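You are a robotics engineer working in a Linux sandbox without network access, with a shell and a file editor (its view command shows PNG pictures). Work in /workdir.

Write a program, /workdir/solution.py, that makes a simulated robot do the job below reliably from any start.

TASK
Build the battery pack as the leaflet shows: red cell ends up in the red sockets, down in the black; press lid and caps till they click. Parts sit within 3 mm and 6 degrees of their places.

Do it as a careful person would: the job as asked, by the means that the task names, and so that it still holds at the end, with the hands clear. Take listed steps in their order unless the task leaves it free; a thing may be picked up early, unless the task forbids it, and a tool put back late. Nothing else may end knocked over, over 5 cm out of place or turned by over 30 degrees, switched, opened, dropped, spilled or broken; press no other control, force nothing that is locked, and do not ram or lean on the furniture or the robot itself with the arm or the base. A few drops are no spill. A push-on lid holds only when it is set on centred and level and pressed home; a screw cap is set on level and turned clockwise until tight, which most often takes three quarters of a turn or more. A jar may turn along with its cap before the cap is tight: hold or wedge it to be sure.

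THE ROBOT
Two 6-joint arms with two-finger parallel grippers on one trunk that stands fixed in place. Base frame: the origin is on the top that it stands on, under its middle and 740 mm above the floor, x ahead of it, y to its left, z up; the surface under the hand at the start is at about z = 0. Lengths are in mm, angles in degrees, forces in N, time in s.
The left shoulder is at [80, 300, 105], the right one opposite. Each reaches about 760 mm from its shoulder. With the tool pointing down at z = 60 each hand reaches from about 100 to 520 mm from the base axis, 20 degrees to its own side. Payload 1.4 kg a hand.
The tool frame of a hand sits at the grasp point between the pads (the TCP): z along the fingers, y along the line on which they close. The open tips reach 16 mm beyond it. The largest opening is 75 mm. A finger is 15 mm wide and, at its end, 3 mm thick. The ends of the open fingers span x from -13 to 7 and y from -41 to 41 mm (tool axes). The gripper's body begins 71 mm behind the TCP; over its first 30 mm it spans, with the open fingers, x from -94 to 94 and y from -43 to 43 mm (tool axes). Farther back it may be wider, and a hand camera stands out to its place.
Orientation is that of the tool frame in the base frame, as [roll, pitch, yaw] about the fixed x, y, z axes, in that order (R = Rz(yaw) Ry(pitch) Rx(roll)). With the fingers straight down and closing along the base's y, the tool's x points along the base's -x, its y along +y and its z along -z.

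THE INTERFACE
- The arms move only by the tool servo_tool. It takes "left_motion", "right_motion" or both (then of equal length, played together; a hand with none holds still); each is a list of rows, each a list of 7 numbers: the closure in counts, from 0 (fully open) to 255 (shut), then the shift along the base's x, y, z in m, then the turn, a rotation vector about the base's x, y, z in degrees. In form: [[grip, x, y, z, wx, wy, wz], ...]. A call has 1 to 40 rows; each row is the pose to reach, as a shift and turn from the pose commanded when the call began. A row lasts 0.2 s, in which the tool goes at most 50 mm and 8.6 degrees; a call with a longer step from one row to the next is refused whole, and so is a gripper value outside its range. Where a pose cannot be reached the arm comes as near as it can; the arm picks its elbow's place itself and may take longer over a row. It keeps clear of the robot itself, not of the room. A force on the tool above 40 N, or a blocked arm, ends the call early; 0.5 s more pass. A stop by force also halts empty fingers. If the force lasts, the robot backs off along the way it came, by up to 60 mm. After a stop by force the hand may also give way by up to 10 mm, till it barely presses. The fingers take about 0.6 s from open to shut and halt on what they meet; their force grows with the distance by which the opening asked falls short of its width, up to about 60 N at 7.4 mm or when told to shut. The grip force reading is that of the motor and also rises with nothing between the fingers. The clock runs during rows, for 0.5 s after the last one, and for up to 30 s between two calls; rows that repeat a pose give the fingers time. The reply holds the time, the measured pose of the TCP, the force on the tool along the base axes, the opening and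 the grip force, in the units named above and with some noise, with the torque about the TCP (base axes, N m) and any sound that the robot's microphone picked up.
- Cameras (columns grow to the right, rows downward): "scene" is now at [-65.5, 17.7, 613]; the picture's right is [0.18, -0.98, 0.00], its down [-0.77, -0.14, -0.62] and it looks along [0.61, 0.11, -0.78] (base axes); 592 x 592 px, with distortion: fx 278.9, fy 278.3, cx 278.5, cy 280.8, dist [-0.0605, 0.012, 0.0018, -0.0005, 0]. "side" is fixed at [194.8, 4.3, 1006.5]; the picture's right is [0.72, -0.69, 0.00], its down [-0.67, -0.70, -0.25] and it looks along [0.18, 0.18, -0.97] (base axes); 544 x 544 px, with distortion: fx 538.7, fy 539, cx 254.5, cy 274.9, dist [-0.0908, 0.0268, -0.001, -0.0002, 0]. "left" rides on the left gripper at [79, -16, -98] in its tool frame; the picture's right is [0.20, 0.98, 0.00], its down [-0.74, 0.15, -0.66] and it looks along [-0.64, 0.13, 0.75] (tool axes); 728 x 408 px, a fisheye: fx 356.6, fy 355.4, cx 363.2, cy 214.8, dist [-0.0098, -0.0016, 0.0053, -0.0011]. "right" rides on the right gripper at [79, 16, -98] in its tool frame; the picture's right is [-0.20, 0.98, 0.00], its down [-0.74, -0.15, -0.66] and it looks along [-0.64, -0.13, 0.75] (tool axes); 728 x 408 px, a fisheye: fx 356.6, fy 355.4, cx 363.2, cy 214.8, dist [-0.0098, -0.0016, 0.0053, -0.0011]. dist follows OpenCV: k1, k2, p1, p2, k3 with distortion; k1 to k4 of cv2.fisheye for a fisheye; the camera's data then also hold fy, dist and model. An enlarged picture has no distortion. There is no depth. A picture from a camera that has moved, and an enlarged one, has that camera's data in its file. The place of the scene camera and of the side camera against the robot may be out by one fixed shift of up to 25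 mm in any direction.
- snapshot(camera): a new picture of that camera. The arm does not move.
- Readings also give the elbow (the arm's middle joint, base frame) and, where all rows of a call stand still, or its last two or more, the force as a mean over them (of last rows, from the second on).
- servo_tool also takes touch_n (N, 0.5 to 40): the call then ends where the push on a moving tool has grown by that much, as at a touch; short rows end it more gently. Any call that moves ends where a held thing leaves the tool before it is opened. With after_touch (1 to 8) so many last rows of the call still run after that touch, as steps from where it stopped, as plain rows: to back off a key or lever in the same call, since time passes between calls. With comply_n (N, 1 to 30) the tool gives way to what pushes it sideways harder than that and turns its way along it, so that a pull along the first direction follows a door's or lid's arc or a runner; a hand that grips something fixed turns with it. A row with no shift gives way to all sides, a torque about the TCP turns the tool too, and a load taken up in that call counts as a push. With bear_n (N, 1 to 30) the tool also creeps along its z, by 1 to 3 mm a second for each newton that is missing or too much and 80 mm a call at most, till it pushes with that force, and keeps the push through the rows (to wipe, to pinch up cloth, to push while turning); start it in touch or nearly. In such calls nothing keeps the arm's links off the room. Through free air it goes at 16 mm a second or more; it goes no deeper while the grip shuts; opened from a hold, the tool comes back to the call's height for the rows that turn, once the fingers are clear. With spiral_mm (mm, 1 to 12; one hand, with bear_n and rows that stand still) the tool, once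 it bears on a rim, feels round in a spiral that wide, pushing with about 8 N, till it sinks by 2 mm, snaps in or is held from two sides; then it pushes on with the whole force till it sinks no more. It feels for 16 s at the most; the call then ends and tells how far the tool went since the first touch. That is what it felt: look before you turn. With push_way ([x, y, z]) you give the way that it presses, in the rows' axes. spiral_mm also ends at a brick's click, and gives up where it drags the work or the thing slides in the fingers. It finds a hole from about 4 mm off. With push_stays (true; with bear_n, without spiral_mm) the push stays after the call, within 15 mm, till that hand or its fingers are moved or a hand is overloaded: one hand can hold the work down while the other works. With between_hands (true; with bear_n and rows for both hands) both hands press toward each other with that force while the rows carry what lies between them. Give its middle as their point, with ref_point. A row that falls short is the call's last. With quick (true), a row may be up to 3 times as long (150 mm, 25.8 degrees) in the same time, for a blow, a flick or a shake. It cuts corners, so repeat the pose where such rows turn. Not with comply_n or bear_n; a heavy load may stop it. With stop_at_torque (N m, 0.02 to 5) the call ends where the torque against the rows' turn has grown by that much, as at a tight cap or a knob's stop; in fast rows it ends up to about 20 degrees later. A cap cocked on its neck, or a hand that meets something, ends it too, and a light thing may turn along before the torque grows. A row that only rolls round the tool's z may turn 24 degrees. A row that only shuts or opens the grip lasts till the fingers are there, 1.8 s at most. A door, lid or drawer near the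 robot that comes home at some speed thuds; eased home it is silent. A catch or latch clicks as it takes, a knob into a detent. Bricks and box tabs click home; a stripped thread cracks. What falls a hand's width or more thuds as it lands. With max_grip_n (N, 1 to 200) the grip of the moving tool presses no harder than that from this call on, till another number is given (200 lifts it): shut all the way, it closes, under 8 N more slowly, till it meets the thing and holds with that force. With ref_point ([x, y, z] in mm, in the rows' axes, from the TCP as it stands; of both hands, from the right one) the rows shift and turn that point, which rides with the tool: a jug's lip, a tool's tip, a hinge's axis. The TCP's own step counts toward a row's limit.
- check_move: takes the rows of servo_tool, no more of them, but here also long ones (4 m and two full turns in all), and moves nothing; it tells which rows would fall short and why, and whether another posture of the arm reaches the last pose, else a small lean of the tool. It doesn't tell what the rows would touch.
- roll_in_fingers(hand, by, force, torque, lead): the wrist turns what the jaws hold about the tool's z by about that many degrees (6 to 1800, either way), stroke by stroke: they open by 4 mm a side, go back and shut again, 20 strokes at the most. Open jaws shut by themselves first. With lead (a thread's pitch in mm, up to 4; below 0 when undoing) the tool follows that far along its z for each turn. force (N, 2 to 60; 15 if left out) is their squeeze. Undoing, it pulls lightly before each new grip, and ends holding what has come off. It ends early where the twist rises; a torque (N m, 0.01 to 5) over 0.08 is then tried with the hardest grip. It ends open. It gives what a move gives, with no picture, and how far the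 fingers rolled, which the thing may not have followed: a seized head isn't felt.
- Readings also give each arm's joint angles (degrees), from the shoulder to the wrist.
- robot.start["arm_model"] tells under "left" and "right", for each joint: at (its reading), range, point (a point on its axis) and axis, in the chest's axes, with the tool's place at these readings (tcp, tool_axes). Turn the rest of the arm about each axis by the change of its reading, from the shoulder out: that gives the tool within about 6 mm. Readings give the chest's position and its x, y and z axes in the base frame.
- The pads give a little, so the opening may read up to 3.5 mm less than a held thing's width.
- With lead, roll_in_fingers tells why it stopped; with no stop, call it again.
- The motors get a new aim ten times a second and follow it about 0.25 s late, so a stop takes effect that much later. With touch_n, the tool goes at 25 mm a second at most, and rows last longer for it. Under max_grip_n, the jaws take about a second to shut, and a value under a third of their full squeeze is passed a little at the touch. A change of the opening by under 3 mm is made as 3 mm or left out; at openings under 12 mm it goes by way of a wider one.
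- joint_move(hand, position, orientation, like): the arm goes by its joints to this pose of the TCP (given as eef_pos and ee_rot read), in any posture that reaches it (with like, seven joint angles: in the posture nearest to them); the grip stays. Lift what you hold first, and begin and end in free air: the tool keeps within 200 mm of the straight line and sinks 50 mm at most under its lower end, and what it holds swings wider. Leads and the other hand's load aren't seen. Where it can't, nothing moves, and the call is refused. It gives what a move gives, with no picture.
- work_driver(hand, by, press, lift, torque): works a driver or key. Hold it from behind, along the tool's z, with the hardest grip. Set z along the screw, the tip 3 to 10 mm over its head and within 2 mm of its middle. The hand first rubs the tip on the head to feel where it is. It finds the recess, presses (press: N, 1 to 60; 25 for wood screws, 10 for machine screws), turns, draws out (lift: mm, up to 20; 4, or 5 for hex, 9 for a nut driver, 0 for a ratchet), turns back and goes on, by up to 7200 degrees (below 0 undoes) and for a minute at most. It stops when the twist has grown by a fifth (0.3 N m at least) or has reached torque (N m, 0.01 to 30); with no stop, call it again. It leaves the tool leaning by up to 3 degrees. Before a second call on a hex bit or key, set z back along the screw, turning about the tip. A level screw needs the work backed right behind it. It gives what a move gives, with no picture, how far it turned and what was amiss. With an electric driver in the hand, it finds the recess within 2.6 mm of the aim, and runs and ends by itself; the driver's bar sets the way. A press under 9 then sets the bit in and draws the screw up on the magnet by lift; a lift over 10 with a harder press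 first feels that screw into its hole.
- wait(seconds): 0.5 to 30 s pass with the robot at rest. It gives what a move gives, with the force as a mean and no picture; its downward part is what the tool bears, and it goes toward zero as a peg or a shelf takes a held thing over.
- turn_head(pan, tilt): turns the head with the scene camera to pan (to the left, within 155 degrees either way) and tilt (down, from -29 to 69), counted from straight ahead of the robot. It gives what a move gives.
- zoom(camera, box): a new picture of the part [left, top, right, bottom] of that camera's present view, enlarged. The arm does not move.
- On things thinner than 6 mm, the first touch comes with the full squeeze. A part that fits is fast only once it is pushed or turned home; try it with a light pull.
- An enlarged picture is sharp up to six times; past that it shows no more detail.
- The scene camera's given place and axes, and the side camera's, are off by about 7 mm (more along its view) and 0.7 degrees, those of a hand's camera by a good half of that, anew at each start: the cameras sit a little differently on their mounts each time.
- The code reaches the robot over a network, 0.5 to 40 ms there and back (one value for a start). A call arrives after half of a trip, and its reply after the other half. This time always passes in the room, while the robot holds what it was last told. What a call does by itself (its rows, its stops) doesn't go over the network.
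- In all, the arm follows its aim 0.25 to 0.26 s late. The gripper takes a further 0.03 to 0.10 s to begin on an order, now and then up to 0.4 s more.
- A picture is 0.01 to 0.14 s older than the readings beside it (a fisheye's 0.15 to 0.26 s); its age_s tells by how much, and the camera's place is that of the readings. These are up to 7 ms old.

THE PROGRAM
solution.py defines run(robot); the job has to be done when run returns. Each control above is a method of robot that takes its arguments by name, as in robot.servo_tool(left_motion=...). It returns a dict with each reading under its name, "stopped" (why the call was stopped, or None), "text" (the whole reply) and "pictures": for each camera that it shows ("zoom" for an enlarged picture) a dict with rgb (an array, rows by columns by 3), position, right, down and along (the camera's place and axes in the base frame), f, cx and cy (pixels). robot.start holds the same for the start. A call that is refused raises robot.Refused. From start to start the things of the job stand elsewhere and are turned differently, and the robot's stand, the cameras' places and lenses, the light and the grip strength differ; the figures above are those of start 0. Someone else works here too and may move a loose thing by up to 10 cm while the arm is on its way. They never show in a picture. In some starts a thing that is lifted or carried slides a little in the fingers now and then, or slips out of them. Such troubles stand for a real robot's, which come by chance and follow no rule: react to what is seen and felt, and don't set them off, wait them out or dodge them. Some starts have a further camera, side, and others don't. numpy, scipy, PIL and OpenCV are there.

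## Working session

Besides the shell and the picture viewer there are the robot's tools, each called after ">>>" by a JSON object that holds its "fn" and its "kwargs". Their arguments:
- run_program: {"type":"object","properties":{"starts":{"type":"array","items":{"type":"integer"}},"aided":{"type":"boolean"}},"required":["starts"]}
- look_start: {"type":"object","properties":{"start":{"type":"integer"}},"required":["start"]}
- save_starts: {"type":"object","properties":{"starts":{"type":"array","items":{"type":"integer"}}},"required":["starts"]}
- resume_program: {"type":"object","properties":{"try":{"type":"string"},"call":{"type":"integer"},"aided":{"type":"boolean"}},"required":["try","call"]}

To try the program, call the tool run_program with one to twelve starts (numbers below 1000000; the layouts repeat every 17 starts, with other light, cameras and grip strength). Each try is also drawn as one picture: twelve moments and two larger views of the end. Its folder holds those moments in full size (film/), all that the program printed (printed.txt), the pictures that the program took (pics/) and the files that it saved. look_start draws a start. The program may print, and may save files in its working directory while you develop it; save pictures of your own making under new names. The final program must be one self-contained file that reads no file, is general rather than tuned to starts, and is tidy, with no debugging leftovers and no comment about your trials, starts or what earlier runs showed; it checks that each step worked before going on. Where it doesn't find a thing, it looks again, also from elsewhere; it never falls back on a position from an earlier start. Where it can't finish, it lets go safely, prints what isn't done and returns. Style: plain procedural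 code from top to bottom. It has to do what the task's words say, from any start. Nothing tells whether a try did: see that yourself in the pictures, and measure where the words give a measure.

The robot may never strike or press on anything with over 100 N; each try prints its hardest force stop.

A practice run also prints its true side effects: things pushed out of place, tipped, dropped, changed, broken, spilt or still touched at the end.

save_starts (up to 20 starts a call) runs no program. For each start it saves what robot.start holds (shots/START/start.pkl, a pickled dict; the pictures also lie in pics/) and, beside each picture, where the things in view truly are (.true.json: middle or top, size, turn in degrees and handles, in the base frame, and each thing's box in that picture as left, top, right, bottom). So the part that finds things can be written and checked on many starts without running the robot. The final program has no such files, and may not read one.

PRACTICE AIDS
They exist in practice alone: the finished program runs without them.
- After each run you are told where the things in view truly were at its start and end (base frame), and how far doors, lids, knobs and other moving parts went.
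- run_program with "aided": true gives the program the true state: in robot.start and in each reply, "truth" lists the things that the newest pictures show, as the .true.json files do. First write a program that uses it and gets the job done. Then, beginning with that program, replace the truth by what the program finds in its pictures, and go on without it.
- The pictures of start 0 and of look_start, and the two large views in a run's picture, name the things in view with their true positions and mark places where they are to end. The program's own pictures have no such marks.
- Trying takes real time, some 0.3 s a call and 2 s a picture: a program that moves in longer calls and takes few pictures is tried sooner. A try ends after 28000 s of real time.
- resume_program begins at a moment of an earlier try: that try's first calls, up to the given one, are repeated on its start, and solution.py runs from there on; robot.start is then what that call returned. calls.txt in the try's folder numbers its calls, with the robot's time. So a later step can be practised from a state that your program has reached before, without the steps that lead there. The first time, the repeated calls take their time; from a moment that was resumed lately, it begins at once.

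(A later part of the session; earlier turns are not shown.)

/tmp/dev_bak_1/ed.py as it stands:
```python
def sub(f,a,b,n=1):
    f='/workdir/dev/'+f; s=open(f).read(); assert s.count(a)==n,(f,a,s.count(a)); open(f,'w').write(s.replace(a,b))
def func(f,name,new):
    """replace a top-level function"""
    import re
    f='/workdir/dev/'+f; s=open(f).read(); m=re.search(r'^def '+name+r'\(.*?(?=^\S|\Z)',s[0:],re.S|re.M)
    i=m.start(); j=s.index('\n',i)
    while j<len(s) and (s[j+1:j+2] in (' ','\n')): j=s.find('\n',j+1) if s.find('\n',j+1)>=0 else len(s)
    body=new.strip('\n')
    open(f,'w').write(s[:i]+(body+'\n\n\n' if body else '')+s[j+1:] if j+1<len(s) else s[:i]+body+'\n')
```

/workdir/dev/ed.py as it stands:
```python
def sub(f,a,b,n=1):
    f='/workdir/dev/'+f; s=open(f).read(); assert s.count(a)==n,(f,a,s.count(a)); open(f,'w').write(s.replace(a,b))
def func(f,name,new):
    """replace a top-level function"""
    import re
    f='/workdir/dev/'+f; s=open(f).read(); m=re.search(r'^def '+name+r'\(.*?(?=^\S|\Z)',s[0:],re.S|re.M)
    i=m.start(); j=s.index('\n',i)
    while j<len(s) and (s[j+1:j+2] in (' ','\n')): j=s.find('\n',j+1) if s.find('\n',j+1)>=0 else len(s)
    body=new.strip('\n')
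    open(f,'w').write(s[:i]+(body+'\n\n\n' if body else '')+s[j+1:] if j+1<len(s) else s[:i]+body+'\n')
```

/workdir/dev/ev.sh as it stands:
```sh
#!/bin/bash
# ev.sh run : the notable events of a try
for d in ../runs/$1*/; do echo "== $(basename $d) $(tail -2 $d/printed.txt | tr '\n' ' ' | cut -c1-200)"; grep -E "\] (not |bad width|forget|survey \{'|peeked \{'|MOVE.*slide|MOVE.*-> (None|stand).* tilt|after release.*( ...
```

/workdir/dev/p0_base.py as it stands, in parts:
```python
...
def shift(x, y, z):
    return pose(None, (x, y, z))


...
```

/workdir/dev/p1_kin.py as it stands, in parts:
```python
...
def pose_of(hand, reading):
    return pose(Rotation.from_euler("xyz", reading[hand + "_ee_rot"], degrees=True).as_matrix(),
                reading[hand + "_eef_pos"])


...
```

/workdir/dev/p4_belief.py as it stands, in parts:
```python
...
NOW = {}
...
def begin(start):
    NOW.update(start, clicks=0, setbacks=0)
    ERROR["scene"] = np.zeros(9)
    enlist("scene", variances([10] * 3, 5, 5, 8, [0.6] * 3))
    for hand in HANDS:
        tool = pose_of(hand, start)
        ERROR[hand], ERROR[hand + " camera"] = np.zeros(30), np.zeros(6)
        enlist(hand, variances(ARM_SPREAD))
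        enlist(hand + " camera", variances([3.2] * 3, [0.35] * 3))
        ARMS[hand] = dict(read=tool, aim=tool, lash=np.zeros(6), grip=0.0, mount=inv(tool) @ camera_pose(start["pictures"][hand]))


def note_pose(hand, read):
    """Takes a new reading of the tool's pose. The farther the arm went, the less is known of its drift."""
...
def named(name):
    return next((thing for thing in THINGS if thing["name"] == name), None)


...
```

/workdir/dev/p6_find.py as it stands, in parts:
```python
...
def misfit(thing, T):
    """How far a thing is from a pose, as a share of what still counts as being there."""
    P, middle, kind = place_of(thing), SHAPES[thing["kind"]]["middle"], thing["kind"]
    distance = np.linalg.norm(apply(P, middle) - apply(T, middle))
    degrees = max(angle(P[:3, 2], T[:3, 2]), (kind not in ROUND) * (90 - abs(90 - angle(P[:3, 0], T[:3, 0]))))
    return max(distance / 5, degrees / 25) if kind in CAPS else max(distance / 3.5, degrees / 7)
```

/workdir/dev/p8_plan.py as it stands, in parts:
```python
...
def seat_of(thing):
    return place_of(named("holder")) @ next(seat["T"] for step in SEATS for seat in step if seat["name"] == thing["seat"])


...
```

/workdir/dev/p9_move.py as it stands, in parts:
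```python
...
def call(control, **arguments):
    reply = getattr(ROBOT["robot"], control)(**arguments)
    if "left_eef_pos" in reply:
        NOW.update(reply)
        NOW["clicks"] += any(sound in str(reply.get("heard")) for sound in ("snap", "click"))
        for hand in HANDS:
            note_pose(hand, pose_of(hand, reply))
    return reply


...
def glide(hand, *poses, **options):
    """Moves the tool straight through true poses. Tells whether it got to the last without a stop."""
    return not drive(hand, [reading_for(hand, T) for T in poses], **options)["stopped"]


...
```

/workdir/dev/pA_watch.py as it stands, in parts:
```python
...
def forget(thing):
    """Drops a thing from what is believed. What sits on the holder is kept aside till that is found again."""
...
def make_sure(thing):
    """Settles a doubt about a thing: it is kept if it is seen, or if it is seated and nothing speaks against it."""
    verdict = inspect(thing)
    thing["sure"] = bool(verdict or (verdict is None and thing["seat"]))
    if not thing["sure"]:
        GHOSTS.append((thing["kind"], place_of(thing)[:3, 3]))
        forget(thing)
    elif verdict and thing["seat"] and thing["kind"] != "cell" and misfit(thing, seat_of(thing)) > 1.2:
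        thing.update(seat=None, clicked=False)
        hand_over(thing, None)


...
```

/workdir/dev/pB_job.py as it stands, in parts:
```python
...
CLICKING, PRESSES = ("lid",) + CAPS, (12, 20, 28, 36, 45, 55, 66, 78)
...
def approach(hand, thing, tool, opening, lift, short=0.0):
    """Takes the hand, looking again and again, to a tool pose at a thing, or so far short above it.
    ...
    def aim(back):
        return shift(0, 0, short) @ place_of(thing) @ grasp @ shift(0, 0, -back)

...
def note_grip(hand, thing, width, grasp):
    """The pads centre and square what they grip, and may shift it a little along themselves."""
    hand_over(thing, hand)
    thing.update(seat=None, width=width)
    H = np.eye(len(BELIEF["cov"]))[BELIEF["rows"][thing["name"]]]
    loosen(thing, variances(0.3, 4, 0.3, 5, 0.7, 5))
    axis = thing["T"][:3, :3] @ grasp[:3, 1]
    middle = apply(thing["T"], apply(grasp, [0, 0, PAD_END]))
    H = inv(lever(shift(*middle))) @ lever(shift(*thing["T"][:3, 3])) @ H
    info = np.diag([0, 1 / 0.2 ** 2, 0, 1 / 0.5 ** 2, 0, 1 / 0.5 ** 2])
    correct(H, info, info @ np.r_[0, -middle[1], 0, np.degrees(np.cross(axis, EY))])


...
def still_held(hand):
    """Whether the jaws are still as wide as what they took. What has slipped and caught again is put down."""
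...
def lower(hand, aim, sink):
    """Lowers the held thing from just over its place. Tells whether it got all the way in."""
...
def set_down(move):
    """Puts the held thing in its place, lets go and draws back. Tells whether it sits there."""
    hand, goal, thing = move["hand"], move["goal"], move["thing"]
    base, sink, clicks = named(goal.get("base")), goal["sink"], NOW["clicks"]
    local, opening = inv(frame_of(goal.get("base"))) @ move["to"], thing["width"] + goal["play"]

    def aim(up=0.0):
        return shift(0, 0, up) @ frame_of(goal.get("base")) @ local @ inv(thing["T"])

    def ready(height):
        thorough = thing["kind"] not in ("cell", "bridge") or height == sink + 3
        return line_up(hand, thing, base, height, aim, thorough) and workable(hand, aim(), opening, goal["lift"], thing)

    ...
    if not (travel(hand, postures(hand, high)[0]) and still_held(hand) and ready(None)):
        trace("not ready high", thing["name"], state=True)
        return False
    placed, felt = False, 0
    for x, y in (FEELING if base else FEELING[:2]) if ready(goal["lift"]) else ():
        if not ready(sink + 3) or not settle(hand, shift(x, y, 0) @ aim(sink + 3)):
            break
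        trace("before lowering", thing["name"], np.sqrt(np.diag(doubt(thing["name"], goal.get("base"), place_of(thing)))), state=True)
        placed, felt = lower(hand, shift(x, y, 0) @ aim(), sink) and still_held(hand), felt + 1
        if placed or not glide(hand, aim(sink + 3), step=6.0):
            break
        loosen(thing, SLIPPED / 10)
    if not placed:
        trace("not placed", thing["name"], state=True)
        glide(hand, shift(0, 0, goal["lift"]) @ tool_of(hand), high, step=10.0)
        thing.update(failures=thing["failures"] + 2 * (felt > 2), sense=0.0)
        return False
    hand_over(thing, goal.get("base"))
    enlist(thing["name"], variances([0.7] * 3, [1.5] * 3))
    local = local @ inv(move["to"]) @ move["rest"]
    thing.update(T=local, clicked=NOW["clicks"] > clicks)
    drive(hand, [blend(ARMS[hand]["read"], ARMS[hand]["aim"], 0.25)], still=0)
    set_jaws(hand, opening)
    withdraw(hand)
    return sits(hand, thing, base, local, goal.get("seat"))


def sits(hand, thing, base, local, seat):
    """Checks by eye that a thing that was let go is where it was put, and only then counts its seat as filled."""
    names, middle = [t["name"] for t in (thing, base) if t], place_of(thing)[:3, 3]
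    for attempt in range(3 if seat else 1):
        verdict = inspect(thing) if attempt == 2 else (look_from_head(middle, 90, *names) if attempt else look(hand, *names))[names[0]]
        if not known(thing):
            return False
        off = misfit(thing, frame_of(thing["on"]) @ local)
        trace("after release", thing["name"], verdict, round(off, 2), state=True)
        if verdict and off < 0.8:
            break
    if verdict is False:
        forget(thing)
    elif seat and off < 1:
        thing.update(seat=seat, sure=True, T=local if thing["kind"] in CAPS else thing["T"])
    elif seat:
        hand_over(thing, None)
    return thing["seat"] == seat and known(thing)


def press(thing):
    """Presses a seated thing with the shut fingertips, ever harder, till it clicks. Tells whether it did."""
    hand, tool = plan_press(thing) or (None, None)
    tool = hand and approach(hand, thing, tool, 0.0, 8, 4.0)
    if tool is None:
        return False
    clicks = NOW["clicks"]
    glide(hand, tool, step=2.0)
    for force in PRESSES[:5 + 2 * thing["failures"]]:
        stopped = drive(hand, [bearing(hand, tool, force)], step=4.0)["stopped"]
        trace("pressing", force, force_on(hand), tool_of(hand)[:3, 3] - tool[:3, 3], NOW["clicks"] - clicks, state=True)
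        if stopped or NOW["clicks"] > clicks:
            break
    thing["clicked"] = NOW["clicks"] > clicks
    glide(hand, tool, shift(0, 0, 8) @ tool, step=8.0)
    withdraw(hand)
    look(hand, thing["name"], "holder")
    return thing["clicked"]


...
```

```bash
cd /workdir/dev; cp -r /workdir/dev /tmp/dev_bak_2 2>/dev/null; grep -n 'clicks\|clicked' p*.py dl.py | cut -c1-170; python - <<'E'
from ed import *
sub('p9_move.py','''        NOW.update(reply)
        NOW["clicks"] += any(sound in str(reply.get("heard")) for sound in ("snap", "click"))
        for hand in HANDS:
            note_pose(hand, pose_of(hand, reply))
''','''        NOW.update(reply)
        for hand in HANDS:
            note_pose(hand, pose_of(hand, reply))
    if named(NOW["fitting"]) and any(sound in str(reply.get("heard")) for sound in ("snap", "click")):
        named(NOW["fitting"])["clicked"] = True
''')
sub('p4_belief.py','NOW.update(start, clicks=0, setbacks=0)','NOW.update(start, fitting=None, setbacks=0)')
sub('pB_job.py','''    base, sink, clicks = named(goal.get("base")), goal["sink"], NOW["clicks"]
''','''    base, sink = named(goal.get("base")), goal["sink"]
    NOW["fitting"] = thing["name"] if goal.get("seat") and thing["kind"] in CLICKING else None
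''')
sub('pB_job.py','''        placed, felt = lower(hand, shift(x, y, 0) @ aim(), sink) and still_held(hand), felt + 1
''','''        placed, felt = (lower(hand, shift(x, y, 0) @ aim(), sink) and still_held(hand)) or thing["clicked"], felt + 1
''')
sub('pB_job.py','''    thing.update(T=local, clicked=NOW["clicks"] > clicks)
''','''    thing["T"] = local
''')
sub('pB_job.py','''    if verdict is False:
        forget(thing)
    elif seat and off < 1:
''','''    if verdict is False and not thing["clicked"]:
        forget(thing)
    elif seat and (off < 1 or thing["clicked"]):
''')
sub('pB_job.py','''    clicks = NOW["clicks"]
    glide(hand, tool, step=2.0)
''','''    NOW["fitting"] = thing["name"]
    glide(hand, tool, step=2.0)
''')
sub('pB_job.py','''tool[:3, 3], NOW["clicks"] - clicks, state=True)
        if stopped or NOW["clicks"] > clicks:
            break
    thing["clicked"] = NOW["clicks"] > clicks
''','''tool[:3, 3], int(thing["clicked"]), state=True)
        if stopped or thing["clicked"]:
            break
''')
sub('pA_watch.py','''    elif verdict and thing["seat"] and thing["kind"] != "cell" and misfit(thing, seat_of(thing)) > 1.2:
        thing.update(seat=None, clicked=False)
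''','''    elif verdict and thing["seat"] and thing["kind"] != "cell" and not thing["clicked"] and misfit(thing, seat_of(thing)) > 1.2:
        thing["seat"] = None
''')
sub('pA_watch.py','''    thing["sure"] = bool(verdict or (verdict is None and thing["seat"]))
''','''    thing["sure"] = bool(verdict or thing["clicked"] or (verdict is None and thing["seat"]))
''')
E
grep -n 'clicks' p*.py dl.py; cat dl.py | head -120
```

```text
p4_belief.py:36:    NOW.update(start, clicks=0, setbacks=0)
p4_belief.py:173:    thing = dict(name=name, kind=kind, T=T, on=None, seat=None, sure=True, clicked=False, sense=0.0, failures=0, missed=0)
p9_move.py:15:        NOW["clicks"] += any(sound in str(reply.get("heard")) for sound in ("snap", "click"))
pA_watch.py:227:        thing.update(seat=None, clicked=False)
pB_job.py:162:    base, sink, clicks = named(goal.get("base")), goal["sink"], NOW["clicks"]
pB_job.py:193:    thing.update(T=local, clicked=NOW["clicks"] > clicks)
pB_job.py:221:    """Presses a seated thing with the shut fingertips, ever harder, till it clicks. Tells whether it did."""
pB_job.py:226:    clicks = NOW["clicks"]
pB_job.py:230:        trace("pressing", force, force_on(hand), tool_of(hand)[:3, 3] - tool[:3, 3], NOW["clicks"] - clicks, state=True)
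pB_job.py:231:        if stopped or NOW["clicks"] > clicks:
pB_job.py:233:    thing["clicked"] = NOW["clicks"] > clicks
pB_job.py:237:    return thing["clicked"]
pB_job.py:267:def unclicked():
pB_job.py:268:    return [thing for thing in THINGS + ASIDE if thing["seat"] and thing["kind"] in CLICKING and not thing["clicked"]]
pB_job.py:336:    filled = [thing["seat"] for thing in THINGS + ASIDE if thing["clicked"] or thing["kind"] not in CLICKING]
pB_job.py:354:        elif unclicked():
pB_job.py:355:            thing = unclicked()[0]
pB_job.py:370:        filled = sum(bool(thing["seat"]) + thing["clicked"] for thing in THINGS + ASIDE)
pB_job.py:383:    undone += ["click of the " + spoken(thing) for thing in unclicked()]
dl.py:185:    NOW.setdefault('clicks',0); NOW.setdefault('setbacks',0); SKINS['holder']=skin_of('holder')
dl.py:186:    for t in THINGS+ASIDE: t.update({'clicked':t['kind']=='lid' and bool(t['seat']),'sense':0.,'failures':0,'missed':0,'sure':True,**t})
pB_job.py:222:    """Presses a seated thing with the shut fingertips, ever harder, till it clicks. Tells whether it did."""
dl.py:185:    NOW.setdefault('clicks',0); NOW.setdefault('setbacks',0); SKINS['holder']=skin_of('holder')
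# development helpers
import json,glob,pickle,sys,os
sys.path.insert(0,'/workdir/dev'); sys.path.insert(0,'/workdir')
from p0_base import *
for _f in sorted(glob.glob("/workdir/dev/p[1-9A-Z]_*.py")): exec(compile(open(_f).read(),_f,"exec"))
from truthlib import truth,start
np.set_printoptions(precision=2,suppress=True,linewidth=170)
def untwist(T):
    return np.r_[T[:3, 3], rotvec(T)]
def yaw_of(T):
    return np.degrees(np.arctan2(T[1, 0], T[0, 0]))
def joints_of(hand, reading):
    q, s = reading[hand + "_joint angles"], SIGN[hand]
    return np.array([s * q[0], q[1], q[3], q[4], s * (q[5] - 90), s * q[6]])
def doubt(a, b, F):
    """Covariance of the pose of a against b, as a twist about frame F."""
    H = inv(lever(F)) @ (slopes(a) - slopes(b))
    return H @ BELIEF["cov"] @ H.T
def loadpic(f):
    f=f.replace('.png','').replace('.json','')
    p=json.load(open(f+'.json')); p={k:(np.array(v) if isinstance(v,list) else v) for k,v in p.items()}
    p['rgb']=cv2.imread(f+'.png')[:,:,::-1].copy(); return p
def rectify(pic,CT,xr,yr,z,s):
    xs=np.arange(xr[0],xr[1],1/s); ys=np.arange(yr[1],yr[0],-1/s)
    X,Y=np.meshgrid(xs,ys); P=np.stack([X,Y,np.full_like(X,z)],-1)
    uv=project(pic,apply(CT,P)).astype(np.float32)
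    return cv2.remap(pic['rgb'],uv[...,0],uv[...,1],cv2.INTER_CUBIC)
def save(f,im): cv2.imwrite(f,np.ascontiguousarray(im[:,:,::-1]))
def grid(ims,n):
    h=max(i.shape[0] for i in ims); w=max(i.shape[1] for i in ims)
    ims=[np.pad(i,((0,h-i.shape[0]),(0,w-i.shape[1]),(0,0))) for i in ims]
    while len(ims)%n: ims.append(np.zeros_like(ims[0]))
    return np.vstack([np.hstack(ims[i:i+n]) for i in range(0,len(ims),n)])
def gamma(im,g=0.6): return (255*(im/255.)**g).astype(np.uint8)
def tool(az,tilt,roll,p):
    # tool pointing down, leaned by tilt toward azimuth az, rolled
    return shift(*p)@turn(EZ,az)@turn(EY,180-tilt)@turn(EZ,roll)
def rows_to(A,B,grip,n=None,step=25,rs=6,hold=0):
    d,a=gap(A,B); n=n or max(1,int(np.ceil(max(d/step,a/rs))))
    out=[]
    for i in range(1,n+1):
        T=blend(A,B,i/n); out.append([grip,*((T[:3,3]-A[:3,3])/1000),*rotvec(T[:3,:3]@A[:3,:3].T)])
    return [[float(v) for v in r] for r in out+[out[-1]]*hold]

def overlay(pic,C,scene,movers,res=None,s=1,im=None):
    if im is None:
        im=gamma(pic['rgb']); im=cv2.resize(im,None,fx=s,fy=s,interpolation=cv2.INTER_CUBIC) if s!=1 else im.copy()
    if res is None:
        e=visible_edges(pic,C,scene,movers,2000)
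        if e is None: return im
        px=e['px']; col=[(0,255,255)]*len(px)
    else:
        px=project(pic,apply(inv(C)@res['move'],res['edges']['P0'])) if 'P0' in res['edges'] else res['edges']['px']
        col=[(0,255,0) if f>0.3 else (255,0,255) for f in res['found']]
    for u,c in zip(px,col):
        x,y=np.round((u+0.5)*s-0.5).astype(int); im[max(y,0):y+1+(s>1),max(x,0):x+1+(s>1)]=c
    return im
from scipy.spatial import cKDTree
def shapefit(build,par,views,free,iters=4,cov=np.diag([3,3,3,2,2,2.])**2,reach=(5,4,3,2.5,2.5,2.5),sig=3.0):
    """views: dicts with pic, C, T, others (list), arg (passed to build)"""
    par=dict(par); p0=dict(par)
    for it in range(iters):
        cache={}
        Hs=np.eye(len(free))/sig**2; g=np.array([p0[k]-par[k] for k in free])/sig**2; sh=[];rms=[]
        for v in views:
            a=v.get('arg')
            if a not in cache:
                S=build(par,a); D=[]
                for k in free:
                    S2=build({**par,k:par[k]+0.02},a)
                    key=lambda e:np.c_[e[:,:3],np.abs(e[:,3:6]),e[:,6:9]+e[:,9:12]]
                    j=cKDTree(key(S2['edges'])).query(key(S['edges']))[1]
                    d=(S2['edges'][j,:3]-S['edges'][:,:3]); d-=S['edges'][:,3:6]*np.sum(d*S['edges'][:,3:6],1)[:,None]
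                    d[np.linalg.norm(d,axis=1)>0.1]=0
                    D.append(d/0.02)
                cache[a]=(S,np.stack(D,-1),cKDTree(S['edges'][:,:3]))
            S,D,tree=cache[a]; pic,C=v['pic'],v['C']; cv=v.get('cov',cov)
            v.setdefault('T0',v['T'])
            r=fit(pic,C,[(S,v['T'])]+v.get('others',[]),[0],v['T'],cv,search=it==0)
            if r is None: continue
            v['T']=T=r['move']@v['T']; v['res']=r
            e=visible_edges(pic,C,[(S,T)]+v.get('others',[]),[0],900)
            if e is None or r['share']<0.3: continue
            off,tr,unk=find_edges(pic,e,e['px'],reach[it])
            J=pixel_slopes(pic,C,T,e['P']); A=np.einsum('ni,nij->nj',e['n'],J)
            B=np.einsum('nj,njk->nk',A[:,:3],D[tree.query(apply(inv(T),e['P']))[1]])
            w=tr*np.where(unk,0.4,1)/(1+(off/(0.6*reach[it]))**2)**2*0.5
            K=np.linalg.inv(cv); AA=A.T@(A*w[:,None])+K; AB=A.T@(B*w[:,None]); ga=A.T@(w*off)-K@untwist(inv(v['T0'])@T)
            Hs+=B.T@(B*w[:,None])-AB.T@np.linalg.solve(AA,AB); g+=B.T@(w*off)-AB.T@np.linalg.solve(AA,ga)
            sh.append(r['share']); rms.append(np.sqrt(np.sum(w*off**2)/w.sum()))
        d=np.linalg.solve(Hs,g)
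        for k,x in zip(free,d): par[k]+=x
        print(it,len(sh),'share',np.round(np.mean(sh),3),'rms',np.round(np.mean(rms),3))
    print({k:f'{par[k]:.2f}±{s:.2f}' for k,s in zip(free,np.sqrt(np.diag(np.linalg.inv(Hs))))})
    return par
def bench(s):
    cs=[t for t in truth(s%17) if t['name']=='pack cell' and t['tilt']==180]
    c=np.mean([t['centre'] for t in cs],0); return flat(c[0],c[1],cs[0]['yaw'])
KIND={'cell holder':'holder','pack cell':'cell','contact bridge':'bridge','balancer board':'board','pack lid':'lid','red terminal cap':'red_cap'}
def true_pose(t):
    k=KIND[t['name']]; c=np.array(t['centre'],float); R=turn(EZ,t['yaw'])
    if k=='cell': return k,shift(c[0],c[1],c[2]-0.5)@R@turn(EX,t['tilt'])
    if k in('holder','bridge','lid'): return k,shift(c[0],c[1],t['foot_top_z'][0])@R
    if k=='board': return k,shift(*c)@R@turn(EY,90)@shift(0,0,-28)
    return k,shift(*c)@R@turn(EX,90)
def reset():
    THINGS.clear(); ERROR.clear(); NOW.clear(); BELIEF.update(cov=np.zeros((0,0)),rows={})
def survey_log(s):
    L=pickle.load(open(glob.glob(f'/workdir/runs/0[01][019]_start{s}/log.pkl')[0],'rb'))
    for p in [L['wide']]+L['tiles']+L['near']: p['camera']='scene'
    return L
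def load_cal(s):
    c=pickle.load(open('/workdir/dev/cal17.pkl','rb'))[s]
    reset(); L=survey_log(s); begin(L['start']); ERROR['scene']=c['err']
    for k,T in c['things']: add_thing(k,T,variances(.3,.3,.15,.15,.15,.3))
    b=bench(s); add_thing('rack',b,variances(1,1,.15,.15,.15,1))
    for p in [L['wide']]+L['tiles']+L['near']: develop(p,c['white'])
    return L
def best_pic(pics,P):
    return min(pics,key=lambda p:np.linalg.norm(project(p,apply(inv(eye_of(p)),P))-296))
```

```bash
cd /workdir/dev; python - <<'E'
from ed import *
sub('pB_job.py','''    thing["T"] = local
''','''    thing.update(T=local, seat=goal["seat"] if thing["clicked"] else None)
''')
sub('pB_job.py','''    thing.update(seat=None, width=width)
''','''    thing.update(seat=None, width=width)
    NOW["fitting"] = None
''')
sub('pB_job.py','''    tool = hand and approach(hand, thing, tool, 0.0, 8, 4.0)
    if tool is None:
        return False
''','''    tool = hand and approach(hand, thing, tool, 0.0, 8, 4.0)
    if tool is None:
        return thing["clicked"]
''')
sub('dl.py',"NOW.setdefault('clicks',0)","NOW.setdefault('fitting',None)")
E
sed -n 150,230p dl.py; ./ev.sh 026_start109 150 | uniq -f1 -c; ./ev.sh 026_start110 150 | uniq -f1 -c;  ./ev.sh 026_start114 150 | uniq -f1 -c
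```

```text
            if c[i]['name'] in [x for x in a if isinstance(x,str)] or np.linalg.norm(d-d0)>7: out.append(f"{c[i]['name']} err {(d-d0).round(1)} true {t['centre']} tilt {t['tilt']}")
        print('    TRUTH',' | '.join(out),file=TRACE[0],flush=True)
class Recorder:
    def __init__(s,robot): s.robot=robot; s.start=robot.start; s.Refused=robot.Refused
    def __getattr__(s,name):
        def f(**k):
            r=getattr(s.robot,name)(**k)
            LOG.append((name,k,{**r,'pictures':{c:{a:b for a,b in p.items() if a!='rgb'} for c,p in r.get('pictures',{}).items()}}))
            return r
        return f
class Replay:
    def __init__(s,d,end=10**9):
        s.d=d; s.start,s.log=pickle.load(open(d+'/log.pkl','rb'))[:2]; s.end=end; LOG.clear()
    class Refused(Exception): pass
    def __getattr__(s,name):
        def f(**k):
            i=len(LOG)
            if i>=min(s.end,len(s.log)): raise StopIteration
            n,k0,r=s.log[i]; assert n==name,(i,n,name); LOG.append(s.log[i])
            return {**r,'pictures':{c:{**p,'rgb':logpic(s.d,i+1)} for c,p in r['pictures'].items()}}
        return f
_PICS={}
def logpic(d,n):
    if d not in _PICS:
        log=pickle.load(open(d+'/log.pkl','rb'))[1]
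        fs=sorted([f for f in glob.glob(d+'/pics/*.png') if not os.path.basename(f).startswith('000_')],key=lambda f:int(os.path.basename(f).split('_')[0]))
        ns=[i+1 for i,(c,k,r) in enumerate(log) if r['pictures']]
        _PICS[d]=dict(zip(ns,fs[len(fs)-len(ns):]))
    return cv2.imread(_PICS[d][n])[:,:,::-1].copy()
def restore(d,n):
    S=pickle.loads(pickle.load(open(d+'/log.pkl','rb'))[3][n]); ROBOT['head']=S.pop('head')
    for k,v in S.items():
        g=globals()[k]
        if isinstance(g,dict): g.clear(); g.update(v)
        else: g[:]=v
    NOW.setdefault('fitting',None); NOW.setdefault('setbacks',0); SKINS['holder']=skin_of('holder')
    for t in THINGS+ASIDE: t.update({'clicked':t['kind']=='lid' and bool(t['seat']),'sense':0.,'failures':0,'missed':0,'sure':True,**t})
def dev_run(robot,resume=None,exp=None):
    import time,traceback
    TRACE[0]=open('trace.txt','w'); t0=time.time()
    try:
        if resume:
            restore(rundir(resume[0]),resume[1]); ROBOT['robot']=Recorder(robot); LOG.extend([('none',{},{'pictures':{}})]*resume[1])
            if exp: exec(compile(open('/workdir/dev/'+exp).read(),exp,'exec'),globals())
            else: work(); finish()
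        else:
            if exp: exec(compile(open('/workdir/dev/'+exp).read(),exp,'exec'),globals())
            run(Recorder(robot))
    except Exception: print(traceback.format_exc()[-700:])
    pickle.dump((robot.start,LOG,VIEWS,STATES),open('log.pkl','wb'))
    print('calls',len(LOG),'real',round(time.time()-t0),'clock',NOW.get('clock'))


def rundir(r): return sorted(glob.glob('/workdir/runs/'+r+'*'))[0]
def load_view(d,n,V=None):
    V=V or pickle.load(open(d+'/log.pkl','rb'))[2]; v=V[n]
    pic=dict(v['meta'],rgb=logpic(d,n)); develop(pic,pic['white'])
    scene=[(SHAPES[k],T) for _,k,T in v['things']]+[(fingers_shape(max(v['jaws'][h],0)),v['links'][h][3]) for h in HANDS]+[p for h in HANDS for p in zip(LINKS[h],v['links'][h])]
    return pic,v['C'],scene,[t[0] for t in v['things']]
      1 == 026_start109 The pack is built. calls 795 real 1694 clock 1321.6 
      1 [485] MOVE left board None [273 255 6] -> None [173 3. 7.] tilt 6 5
      1 [502] not ready high board
      1 [504] forget board [259 248 51]
      1 [510] MOVE left board None [272 256 6] -> None [173 3. 7.] tilt 2 2
      1 [544] MOVE right board None [173 3 6] -> stand [329 -6 5] tilt 30 60
      1 [679] pressing 28 [-0 0. 19] [-2 1 -4] 1
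      1 [737] pressing 20 [1 -0 13.] [-0 1 -3] 1
      1 [790] pressing 28 [-1 1 18] [-1 -1 -4] 1
      1 == 026_start110 The pack is built. calls 880 real 1887 clock 1529.3 
      1 [494] not ready high board
      1 [496] forget board [260 112 119]
      1 [511] survey {'board': 1}
      1 [552] MOVE left board None [328 105 11] slide [30. -51 0.] tilt 10
      1 [570] forget board [329 104 10]
      1 [571] MOVE left board None [356 57 6] -> None [364 477 7.] tilt 1 0
      1 [690] pressing 28 [0 0 21.] [-0 1 -3] 1
      1 [696] MOVE left red_cap None [477 136 8] -> None [315. 509 9] tilt 4 5
      1 [774] pressing 28 [-2 0 18] [-1 1 -4] 1
      1 [777] MOVE left black_cap None [173 7 8] -> None [162 -17 13] tilt 32 40
      2 [852] after release black_cap None 0
      1 [869] pressing 20 [1 -0 14.] [-0 0 -3] 1
      1 == 026_start114 The pack is built. calls 981 real 2178 clock 1743.3 
      1 [415] MOVE left bridge 3 None [778 103 -0] slide [-63 -63 0.] tilt 66
      1 [441] forget bridge 3 [777 103 0]
      1 [445] MOVE left bridge 3 None [718 50 0] slide [-80. -138 0.] tilt 52
      1 [474] forget bridge 3 [718 50 0]
      1 [518] MOVE left board None [676 191 6] -> None [241. -95 7.] tilt 48 48
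      1 [551] MOVE left board None [216 17 6] -> stand [585 134 5] tilt 25 65
      1 [591] NSW board True True 2 2
      1 [680] pressing 20 [2 0 15] [-0 -1 -4] 1
      1 [686] MOVE left red_cap None [644 69 8] slide [23 86 0.] tilt 38
      1 [703] forget red_cap [643 69 8]
      1 [704] MOVE left red_cap None [667 155 9] slide [-0. -35. 0.] tilt 45
      1 [717] forget red_cap [668 157 8]
      1 [721] MOVE left red_cap None [667 122 8] slide [0. 35. 0.] tilt 45
      1 [737] forget red_cap [667 121 8]
      1 [738] MOVE left red_cap None [667 153 8] slide [-62 -108 0.] tilt 45
      1 [753] forget red_cap [667 153 8]
      1 [754] MOVE right red_cap None [605 43 9] slide [-62 -108 0.] tilt 45
      1 [770] forget red_cap [605 43 8]
      1 [771] MOVE right red_cap None [540 -61 8] -> None [285. -164 9] tilt 30 30
      1 [879] pressing 36 [-0 -0 22] [-0 2 -6] 1
      1 [882] MOVE left black_cap None [619 211 8] slide [-160. 0. 0.] tilt 30
      1 [899] forget black_cap [619 211 8]
      1 [900] MOVE left black_cap None [456 211 9] -> None [359 164 9] tilt 5 5
      1 [975] pressing 28 [-1 -0 15] [-0 3 -5] 1
```

```bash
cd /workdir/dev; cat p8_plan.py
```

```text
# ---------------------------------------------------------------- choosing grasps, and places to change the grasp
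# A hold is: the closing axis, the width, places for the middle of the pads' ends, and a cost.

HOLDS = dict(
    cell=[(EY, 18, [(0, 0, z), (0, 0, -z)], cost) for z, cost in ((23, 0), (11, 0.2), (27, 1.2))] + [(EY, 18, [(0, 0, 0)], 0.4)],
    red_cap=[(EY, 18, [(0, 0, 3)], 0), (EY, 18, [(0, 0, -1)], 0.3)],
    bridge=[(EX, 14, [(0, 0, 20.2), (0, 0, 22.7)], 0), (EY, 30, [(0, 0, 20.2), (0, 0, 22.7)], 0.4),
            (EX, 14, [(0, y, 22.7) for y in (-9, 9)], 1), (EX, 26, [(0, y, z) for y in (-22, 0, 22) for z in (4, 10.5)], 2),
            (EY, 62, [(x, 0, z) for x in (-6, 0, 6) for z in (2, 10.5)], 2.5), (EZ, 22, [(x, 0, 11) for x in (-2, 2)], 2.5)],
    lid=[(EY, 40, [(0, 0, 8), (0, 0, 10.5)], 0), (EY, 40, [(x, 0, z) for x in (-25, 25) for z in (8, 10.5)], 1.5)],
    board=[(EY, 44, [(x, 0, z) for x in (-3.5, -1.5, 1.5, 3.5) for z in (38, 48)], 0.3), (EX, 14, [(0, 0, 47)], 0),
           (EY, 44, [(x, 0, 52) for x in (-3.5, 0, 3.5)], 1.2), (EX, 14, [(0, y, 52) for y in (-8, 0, 8)], 1.2)])
HOLDS["black_cap"] = HOLDS["red_cap"]
PAD_END = 10.0
PICK_PLAY, DROP_PLAY = 10.0, 6.0


def grasps_of(kind, step):
    """Tool poses in the thing's frame, leaning in such steps, at which only the pads meet it."""
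    found, own = [], packed([(SHAPES[kind], np.eye(4))])
    for axis, width, points, cost in HOLDS[kind]:
        first = EX if axis[2] else EZ
        for y in (axis, -axis) if axis[2] else (axis,):
            for lean in np.arange(0, 360, step):
                z = apply(turn(axis, lean), -first)
                for point in points:
                    found += [(pose(np.c_[np.cross(y, z), y, z], point - (PAD_END + back) * z), width, cost + 0.15 * abs(back))
                              for back in ((0, 2.5) if kind in ROUND else (0,))]
    T, width, cost = (np.array(v) for v in zip(*found))
    free = np.zeros(len(T), bool)
    for w in np.unique(width):
        balls = hand_balls("left", w + 2.5)
        free[width == w] = distances(carried(T[width == w], balls), balls[:, 3], own, 2.0) > 0.4
    return dict(T=T[free], width=width[free], cost=cost[free])


GRASPS = {kind: [grasps_of(kind, step) for step in ((5, 2) if kind in CAPS + ("board",) else (10, 3))] for kind in HOLDS}


def twins(kind, T):
    """The poses in which the thing looks and works the same."""
    if kind in ROUND and abs(T[2, 2]) > 0.8:
        return T @ np.array([turn(EZ, a) for a in range(0, 360, 15)])
    if kind in ROUND:
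        y = unit(np.cross(EZ, T[:3, 2]))
        T = pose(np.c_[np.cross(y, T[:3, 2]), y, T[:3, 2]], T[:3, 3])
    return np.array([T, T @ turn(EZ, 180)])


def station(kind, T, lift, play, cost=0.0, **more):
    """A place where a thing may be taken up or set down, rising straight up by lift, the jaws that much wider than it."""
    return dict(poses=twins(kind, T), lift=lift, play=play, cost=cost, **more)


def ease(hand, T, lift, least=2.0):
    """What it costs the arm to work at each tool pose, the things left aside; endless where it can't."""
    cost = np.full(len(T), np.inf)
    corners = np.array([[6.5, 0, 16, -0.8], [-6.2, 0, 16, -0.8], [-86, 0, -61, 10.4], [87, 0, -108, 18.4]])
    k = np.flatnonzero((T[:, 2, 2] < -0.3) & (T[:, 2, :3] @ corners[:, :3].T + T[:, 2, 3:] > corners[:, 3] + 0.8 * least).all(1))
    room = postures(hand, T[k])[1]
    k, room = k[room > least], room[room > least]
    for step in (shift(0, 0, lift) @ T[k], T[k] @ shift(0, 0, -30)):
        room = np.minimum(room, postures(hand, step)[1] + 1)
    tilt = np.degrees(np.arccos(-T[k, 2, 2].clip(-1, 1)))
    cost[k] = np.where(room > least, 12 / np.maximum(room, 1) + (tilt / 45) ** 2, np.inf)
    return cost


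def tightness(hand, T, opening, lift, solids, least=0.7):
    """What it costs to work so near to other things, or out of the hand camera's sight; endless where the arm would touch them."""
    balls, clear, k = hand_balls(hand, opening), np.full(len(T), 10.0), np.arange(len(T))
    for step in (T, T @ shift(0, 0, -14), shift(0, 0, lift) @ T, T @ shift(0, 0, -30)):
        if len(k):
            near, height = clearance(hand, postures(hand, step[k])[0], balls, solids, 10.0)
            clear[k] = np.minimum(clear[k], np.where(near < height - 1e-3, near, 2.5 * height))
            k = k[clear[k] > least]
    cost = np.full(len(T), np.inf)
    if len(k):
        sight_line = np.linspace([0, 0, PAD_END], ARMS[hand]["mount"][:3, 3], 20)[3:]
        cost[k] = 4 / np.maximum(clear[k], 0.7) + 1.5 * (distances(carried(T[k], sight_line), 0.0, solids, 1.0) < 0.5)
    return cost


def station_costs(hand, place, grasps):
    """What each grasp costs a hand at each pose of a station. At a seat the camera should look down on it.
    After setbacks chance has a say, so that another way is tried."""
    T = (place["poses"][:, None] @ grasps["T"]).reshape(-1, 4, 4)
    grazing = np.clip((angle(T[:, :3, :3] @ ARMS[hand]["mount"][:3, 3], EZ) - 70) / 10, 0, 3) * ("seat" in place)
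    rng = np.random.default_rng([NOW["setbacks"], HANDS.index(hand)])
    whim = min(NOW["setbacks"], 4) * (1 + grasps["T"][:, :3, 2] @ unit(rng.normal(size=3)) + 2 * rng.random()) / 4
    return (ease(hand, T, place["lift"]) + grazing).reshape(len(place["poses"]), -1) + grasps["cost"] / 2 + place["cost"] + whim


def cheapest(moves):
    return min((move for move in moves if move and np.isfinite(move["cost"])), key=lambda move: move["cost"], default=None)


def cheapest_chain(costs, starts, goals, then):
    """Stations and grips (hand and grasp), in turn, on the cheapest way from one of the first to one of the next stations.
    What is set down at one of the others is taken up again at the one that then names."""
    first, last, between = costs[:starts], costs[starts:starts + goals], costs[starts + goals:]
    to_go, steps = last.min(0), []
    for _ in range(3 if len(between) else 0):
        onward = between[then] + to_go
        via = between + onward.min(1, keepdims=True) + 5
        steps.append((np.where(via.min(0) < to_go, via.argmin(0), -1), onward.argmin(1)))
        to_go = np.minimum(to_go, via.min(0))
    begin_at, grip = np.unravel_index(np.argmin(first + to_go), first.shape)
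    total, chain = first[begin_at, grip] + to_go[grip], [(begin_at, grip)]
    for stops, next_grip in steps[::-1]:
        stop = stops[grip]
        if stop >= 0:
            chain += [(starts + goals + stop, grip), (starts + goals + then[stop], next_grip[stop])]
            grip = next_grip[stop]
    return total, chain + [(starts + last[:, grip].argmin(), grip)]


def plan(kind, starts, goals, between=(), fine=False):
    """The first move on the cheapest way from a start to a goal: hand, grasp, both stations and the thing's poses there."""
    stations, grasps, thing = starts + goals + list(between), GRASPS[kind][fine], starts[0]["thing"]
    if thing["on"] in HANDS:
        grasps = dict(T=np.vstack([grasps["T"], [inv(thing["T"])]]), width=np.r_[grasps["width"], thing["width"]], cost=np.r_[grasps["cost"], 0])
    n = len(grasps["T"])
    eases = [np.hstack([station_costs(hand, s, grasps) for hand in HANDS]) for s in stations]
    checked = np.zeros((len(stations), 2 * n), bool)
    if thing["on"] in HANDS:
        eases[0][:], checked[0] = np.where(np.arange(2 * n) == (1 + HANDS.index(thing["on"])) * n - 1, 0, np.inf), True
    costs = np.array([e.min(0) for e in eases])
    solids, then = {}, [i - s.get("back", 0) for i, s in enumerate(between)]
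    for _ in range(300):
        total, chain = cheapest_chain(costs, len(starts), len(goals), then)
        if not np.isfinite(total):
            return None
        doubtful = [(i, chain[j ^ 1][0], grip) for j, (i, grip) in enumerate(chain) if not checked[i, grip]]
        if not doubtful:
            (a, grip), (b, _) = chain[:2]
            trace("plan", kind, "rounds", _, "moves", len(chain) // 2, "cost", round(float(total), 1), [round(float(costs[c]), 1) for c in chain])
            start, goal, twin = stations[a], stations[b], eases[b][:, grip].argmin()
            return dict(hand=HANDS[grip // n], grasp=grasps["T"][grip % n], width=grasps["width"][grip % n], cost=total,
                        thing=start["thing"], start=start, at=start["poses"][eases[a][:, grip].argmin()],
                        goal=goal, to=goal["poses"][twin], rest=stations[b - goal.get("back", 0)]["poses"][twin])
        for i, partner, grip in doubtful:
            hand, s = HANDS[grip // n], stations[i]
            alike = np.flatnonzero(~checked[i] & (np.arange(2 * n) // n == grip // n) & np.isfinite(costs[i] + costs[partner])
                                   & np.tile(grasps["width"] == grasps["width"][grip % n], 2))
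            grips = np.union1d(alike[np.argsort((costs[i] + costs[partner])[alike])[:max(8, 60 // len(s["poses"])) * (1 + 2 * fine)]], [grip])
            twin, column = np.nonzero(np.isfinite(eases[i][:, grips]))
            column = grips[column]
            without = tuple(t["thing"]["name"] for t in (starts if len(starts) == 1 else [s]) if "thing" in t)
            if (hand, without) not in solids:
                solids[hand, without] = obstacles(hand, without)
            eases[i][twin, column] += tightness(hand, s["poses"][twin] @ grasps["T"][column % n],
                                                grasps["width"][grip % n] + s["play"], s["lift"], solids[hand, without])
            costs[i], checked[i, grips] = eases[i].min(0), True
    return None


def free_spots(thing, count=9):
    """Bare places on the bench, well away from other things and from each other, and handy for the arms."""
    points = np.mgrid[90:600:15, -600:601:15].reshape(2, -1).T
    points = np.c_[points, np.full(len(points), 8.0)]
    size = SHAPES[thing["kind"]]["radius"]
    seen = cv2.blur(BARE.astype(np.float32), (7, 7))[bench_cells(points)]
    points = points[(seen > 0.6) & (bench_room(points) > size + 50) & within_work(points)]
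    room = distances(points[:, None], 0.0, packed(standing((thing["name"],))), 200.0) - size
    reach = np.array([np.linalg.norm(points[:, :2] - FOOT[hand][:2], axis=1) for hand in HANDS])
    merit = np.minimum(room, 80) - 0.4 * np.abs(reach - 330).min(0) + 25 * (reach.max(0) < 520)
    merit[room < 18] = -np.inf
    spots = []
    while len(spots) < count and np.isfinite(merit.max(initial=-np.inf)):
        spots.append(points[merit.argmax(), :2])
        merit[np.linalg.norm(points[:, :2] - spots[-1], axis=1) < 70] = -np.inf
    return spots


def tipped(kind, T, axis, degrees):
    """A resting thing, tipped about one of its level axes onto an edge, from where it rocks back when it is let go."""
    points, R = apply(T, SHAPES[kind]["points"]), turn(T[:3, :3] @ axis, degrees)
    foot = points[points[:, 2] < points[:, 2].min() + 0.5]
    edge = foot[apply(R, foot)[:, 2] < apply(R, foot)[:, 2].min() + 0.05].mean(0)
    return shift(*edge) @ R @ shift(*-edge) @ T


def stopovers(thing, fine=False):
    """Stations at which a thing may be set down for a new grasp; among the fine ones, also tipped."""
    kind, found = thing["kind"], []
    for x, y in free_spots(thing, 4 if fine else 9):
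        for R, period in LYING[kind][:1 if kind in ("lid", "board") else 3]:
            axes = [EY] if kind in CAPS else [a for a in np.eye(3) if abs(R[2, :3] @ a) < 0.5] if kind == "bridge" else []
            tips = [(axis, degrees) for axis in axes for degrees in (-18, 18) if fine]
            for yaw in range(0, max(period, 1), 20):
                level = station(kind, flat(x, y, yaw) @ resting(kind, R), 12, PICK_PLAY, 0.5 * (kind == "cell"), sink=0)
                found += [level] + [dict(level, poses=np.array([tipped(kind, T, *tip) for T in level["poses"]]), cost=3.0, back=i + 1)
                                    for i, tip in enumerate(tips)]
    if kind == "board" and named("stand"):
        found.append(station(kind, place_of(named("stand")) @ shift(0, 0, STAND_FLOOR), 20 - STAND_FLOOR + 8, DROP_PLAY, 1.0,
                             sink=20 - STAND_FLOOR, base="stand"))
    return found


def seats():
    """The job, step by step: the kind of thing, its pose on the holder and how deep it sinks onto or into its place."""
    steps = [[("cell", shift(x, ROW_Y, 39.5) @ OVER, 18.0) for x in COLUMNS],
             [("cell", shift(x, -ROW_Y, 39.5), 18.0) for x in COLUMNS],
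             [("bridge", shift(x, 0, 63.0), 9.0) for x in COLUMNS],
             [("board", shift(SLOT_X, 0, 7.0), 18.0)],
             [("lid", shift(0, 0, 86.8), 7.5)],
             [("red_cap", shift(TERMINAL_X, -ROW_Y, DECK + 11.7), 9.0), ("black_cap", shift(TERMINAL_X, ROW_Y, DECK + 11.7), 9.0)]]
    return [[dict(kind=kind, T=T, sink=sink, name="%s at (%d, %d)" % (kind.replace("_", " "), T[0, 3], T[1, 3]))
             for kind, T, sink in step] for step in steps]


SEATS = seats()


def seat_of(thing):
    return place_of(named("holder")) @ next(seat["T"] for step in SEATS for seat in step if seat["name"] == thing["seat"])


def open_seats():
    """The empty places of the first step that isn't done."""
    for step in SEATS:
        empty = [seat for seat in step if not any(thing["seat"] == seat["name"] for thing in THINGS + ASIDE)]
        if empty:
            return empty
    return []


# ---------------------------------------------------------------- choosing where to press, to look from and to shove

LEANS = np.array([turn(EZ, way) @ turn(EY, 180 - tilt) @ turn(EZ, roll) for tilt in (0, 10, 20, 30, 38, 45, 52, 60, 66)
                  for way in range(0, 360 if tilt else 1, 15) for roll in range(0, 360, 15)])


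def top_of(thing):
    """The point of a thing that lies straight over its middle."""
    T, form = place_of(thing), SHAPES[thing["kind"]]
    above = apply(T, form["middle"] + [0, 0, 16 * (thing["kind"] == "board")]) + 100 * EZ
    return above - EZ * cast([(shape([s for s in form["solids"] if not s["mark"]]), T)], above, -EZ[None])[0][0]


def pointing_at(point):
    """Tool poses at which the lowest corner of the shut fingertips is at a point."""
    T = LEANS.copy()
    corner = np.c_[np.clip(-T[:, 2, :2] / 0.15, -1, 1) * [6.3, 3.1], np.full(len(T), 16.0)]
    T[:, :3, 3] = point - np.einsum("nij,nj->ni", T[:, :3, :3], corner)
    return T


def pinching(thing, opening):
    """Tool poses at which the pads, closing level from any side, have a thing between them."""
    T, form = LEANS[np.abs(LEANS[:, 2, 1]) < 0.01].copy(), SHAPES[thing["kind"]]
    T[:, :3, 3] = apply(place_of(thing), form["middle"]) + EZ - PAD_END * T[:, :3, 2]
    balls = hand_balls("left", opening)
    return T[distances(carried(T, balls), balls[:, 3], packed([(form, place_of(thing))]), 10.0) > 4]


def handiest(hand, T, opening, solids, cost=0.0, most=50):
    """The easiest of many tool poses, with their costs; only those at which the arm touches nothing."""
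    cost = cost + ease(hand, T, 8)
    k = np.argsort(cost)[:8 * most]
    k = k[np.isfinite(cost[k])]
    k = np.r_[k[:most // 2], k[most // 2::5]]
    cost = cost[k] + tightness(hand, T[k], opening, 8, solids)
    order = np.argsort(cost)[:min(most, np.isfinite(cost).sum())]
    return T[k[order]], cost[order]


def plan_press(thing):
    """The hand and the tool pose for pressing on a thing's top."""
    T, found = pointing_at(top_of(thing)), []
    for hand in HANDS:
        detour = np.abs(postures(hand, T)[0] - posture_of(hand)).max(1) / 100
        noise = thing["failures"] * np.random.default_rng(thing["failures"]).random(len(T))
        poses, costs = handiest(hand, T, 0.0, obstacles(hand, (thing["name"],)), detour + noise + (1 + T[:, 2, 2]) * 4)
        found += [(cost, hand, tool) for tool, cost in zip(poses, costs) if backward(hand, bearing(hand, tool, 45))[1] > 0][:1]
    return min(found, key=lambda entry: entry[0])[1:] if found else None


def plan_look(thing):
    """The hand and the posture for a near and free view of a thing."""
    points = apply(place_of(thing), SKINS[thing["kind"]]["points"][:12])
    points = points[np.argsort(-points[:, 2])[:6]]
    others, found = [part for part, t in zip(whole_scene(), THINGS) if t is not thing], []
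    T = shift(*points.mean(0)) @ np.vstack([LEANS @ shift(0, 0, -back) for back in (90, 150, 230)])
    for hand in HANDS:
        Q, room = postures(hand, T)
        k = np.flatnonzero((room > 4) & (T[:, 2, 3] > 100))
        sights = (T[k] @ ARMS[hand]["mount"])[:, :3, 3] - points[:, None]
        hidden = np.mean([cast(others, p, unit(s))[0] < np.linalg.norm(s, axis=1) for p, s in zip(points, sights)], 0)
        cost = (6 * hidden + np.linalg.norm(sights[0], axis=1) / 60 + np.abs(angle(sights[0], EZ) - 40) / 25
                + np.abs(Q[k] - posture_of(hand)).max(1) / 100 + 10 / room[k])
        best = np.argsort(cost)[:300:3]
        clear, height = clearance(hand, Q[k[best]], hand_balls(hand, jaws_of(hand)), obstacles(hand)) if len(k) else (0, 0)
        found += [(cost[i], hand, Q[k[i]]) for i in best[np.flatnonzero((clear > 25) & (height > 80))[:1]]]
    return min(found, key=lambda entry: entry[0])[1:] if found else None


def plan_shove(thing):
    """A way to slide a thing that can't be taken up to a better place: a round one pinched, a flat one under the fingertips."""
    opening = 46.0 if thing["kind"] in ROUND else 0.0
    tools = pinching(thing, opening) if opening else pointing_at(top_of(thing))
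    points = apply(place_of(thing), SKINS[thing["kind"]]["points"][:120])
    others = packed(standing((thing["name"],)))
    slides = np.array([apply(turn(EZ, way), length * EX) for way in range(0, 360, 15) for length in (35, 60, 90, 125, 160)])
    shares = np.array([0, 0.1, 0.25, 0.4, 0.55, 0.7, 0.85, 1])
    room = np.array([distances(points + share * slides[:, None], 0.0, others) for share in shares])
    free = np.all(room >= np.minimum(room[0] - 1.5 + 8 * shares[:, None], 7), 0)
    ends = points.mean(0) + slides
    free &= (bench_room(ends) > 70) & (cv2.blur(BARE.astype(np.float32), (5, 5))[bench_cells(ends)] > 0.3)
    reach = np.min([np.abs(np.linalg.norm(ends[:, :2] - FOOT[hand][:2], axis=1) - 360) for hand in HANDS], 0)
    price = (np.maximum(reach, 80) - 2 * np.minimum(room[-1], 45) + 0.1 * np.linalg.norm(slides, axis=1)) / 25
    found = []
    for hand in HANDS:
        solids = obstacles(hand, (thing["name"],))
        T, costs = handiest(hand, tools, opening, solids, most=30)
        for i in [i for i in np.argsort(price) if free[i]][:25] if len(T) else ():
            total = costs + price[i] + 0.5 * ease(hand, shift(*slides[i]) @ T, 8)
            for share in (0.25, 0.5, 0.75, 1):
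                k = np.flatnonzero(np.isfinite(total))
                total[k] += tightness(hand, shift(*share * slides[i]) @ T[k], opening, 8, solids) / 4
            found.append(dict(cost=total.min(), hand=hand, thing=thing, tool=T[total.argmin()], slide=slides[i], opening=opening))
    return cheapest(found)
```

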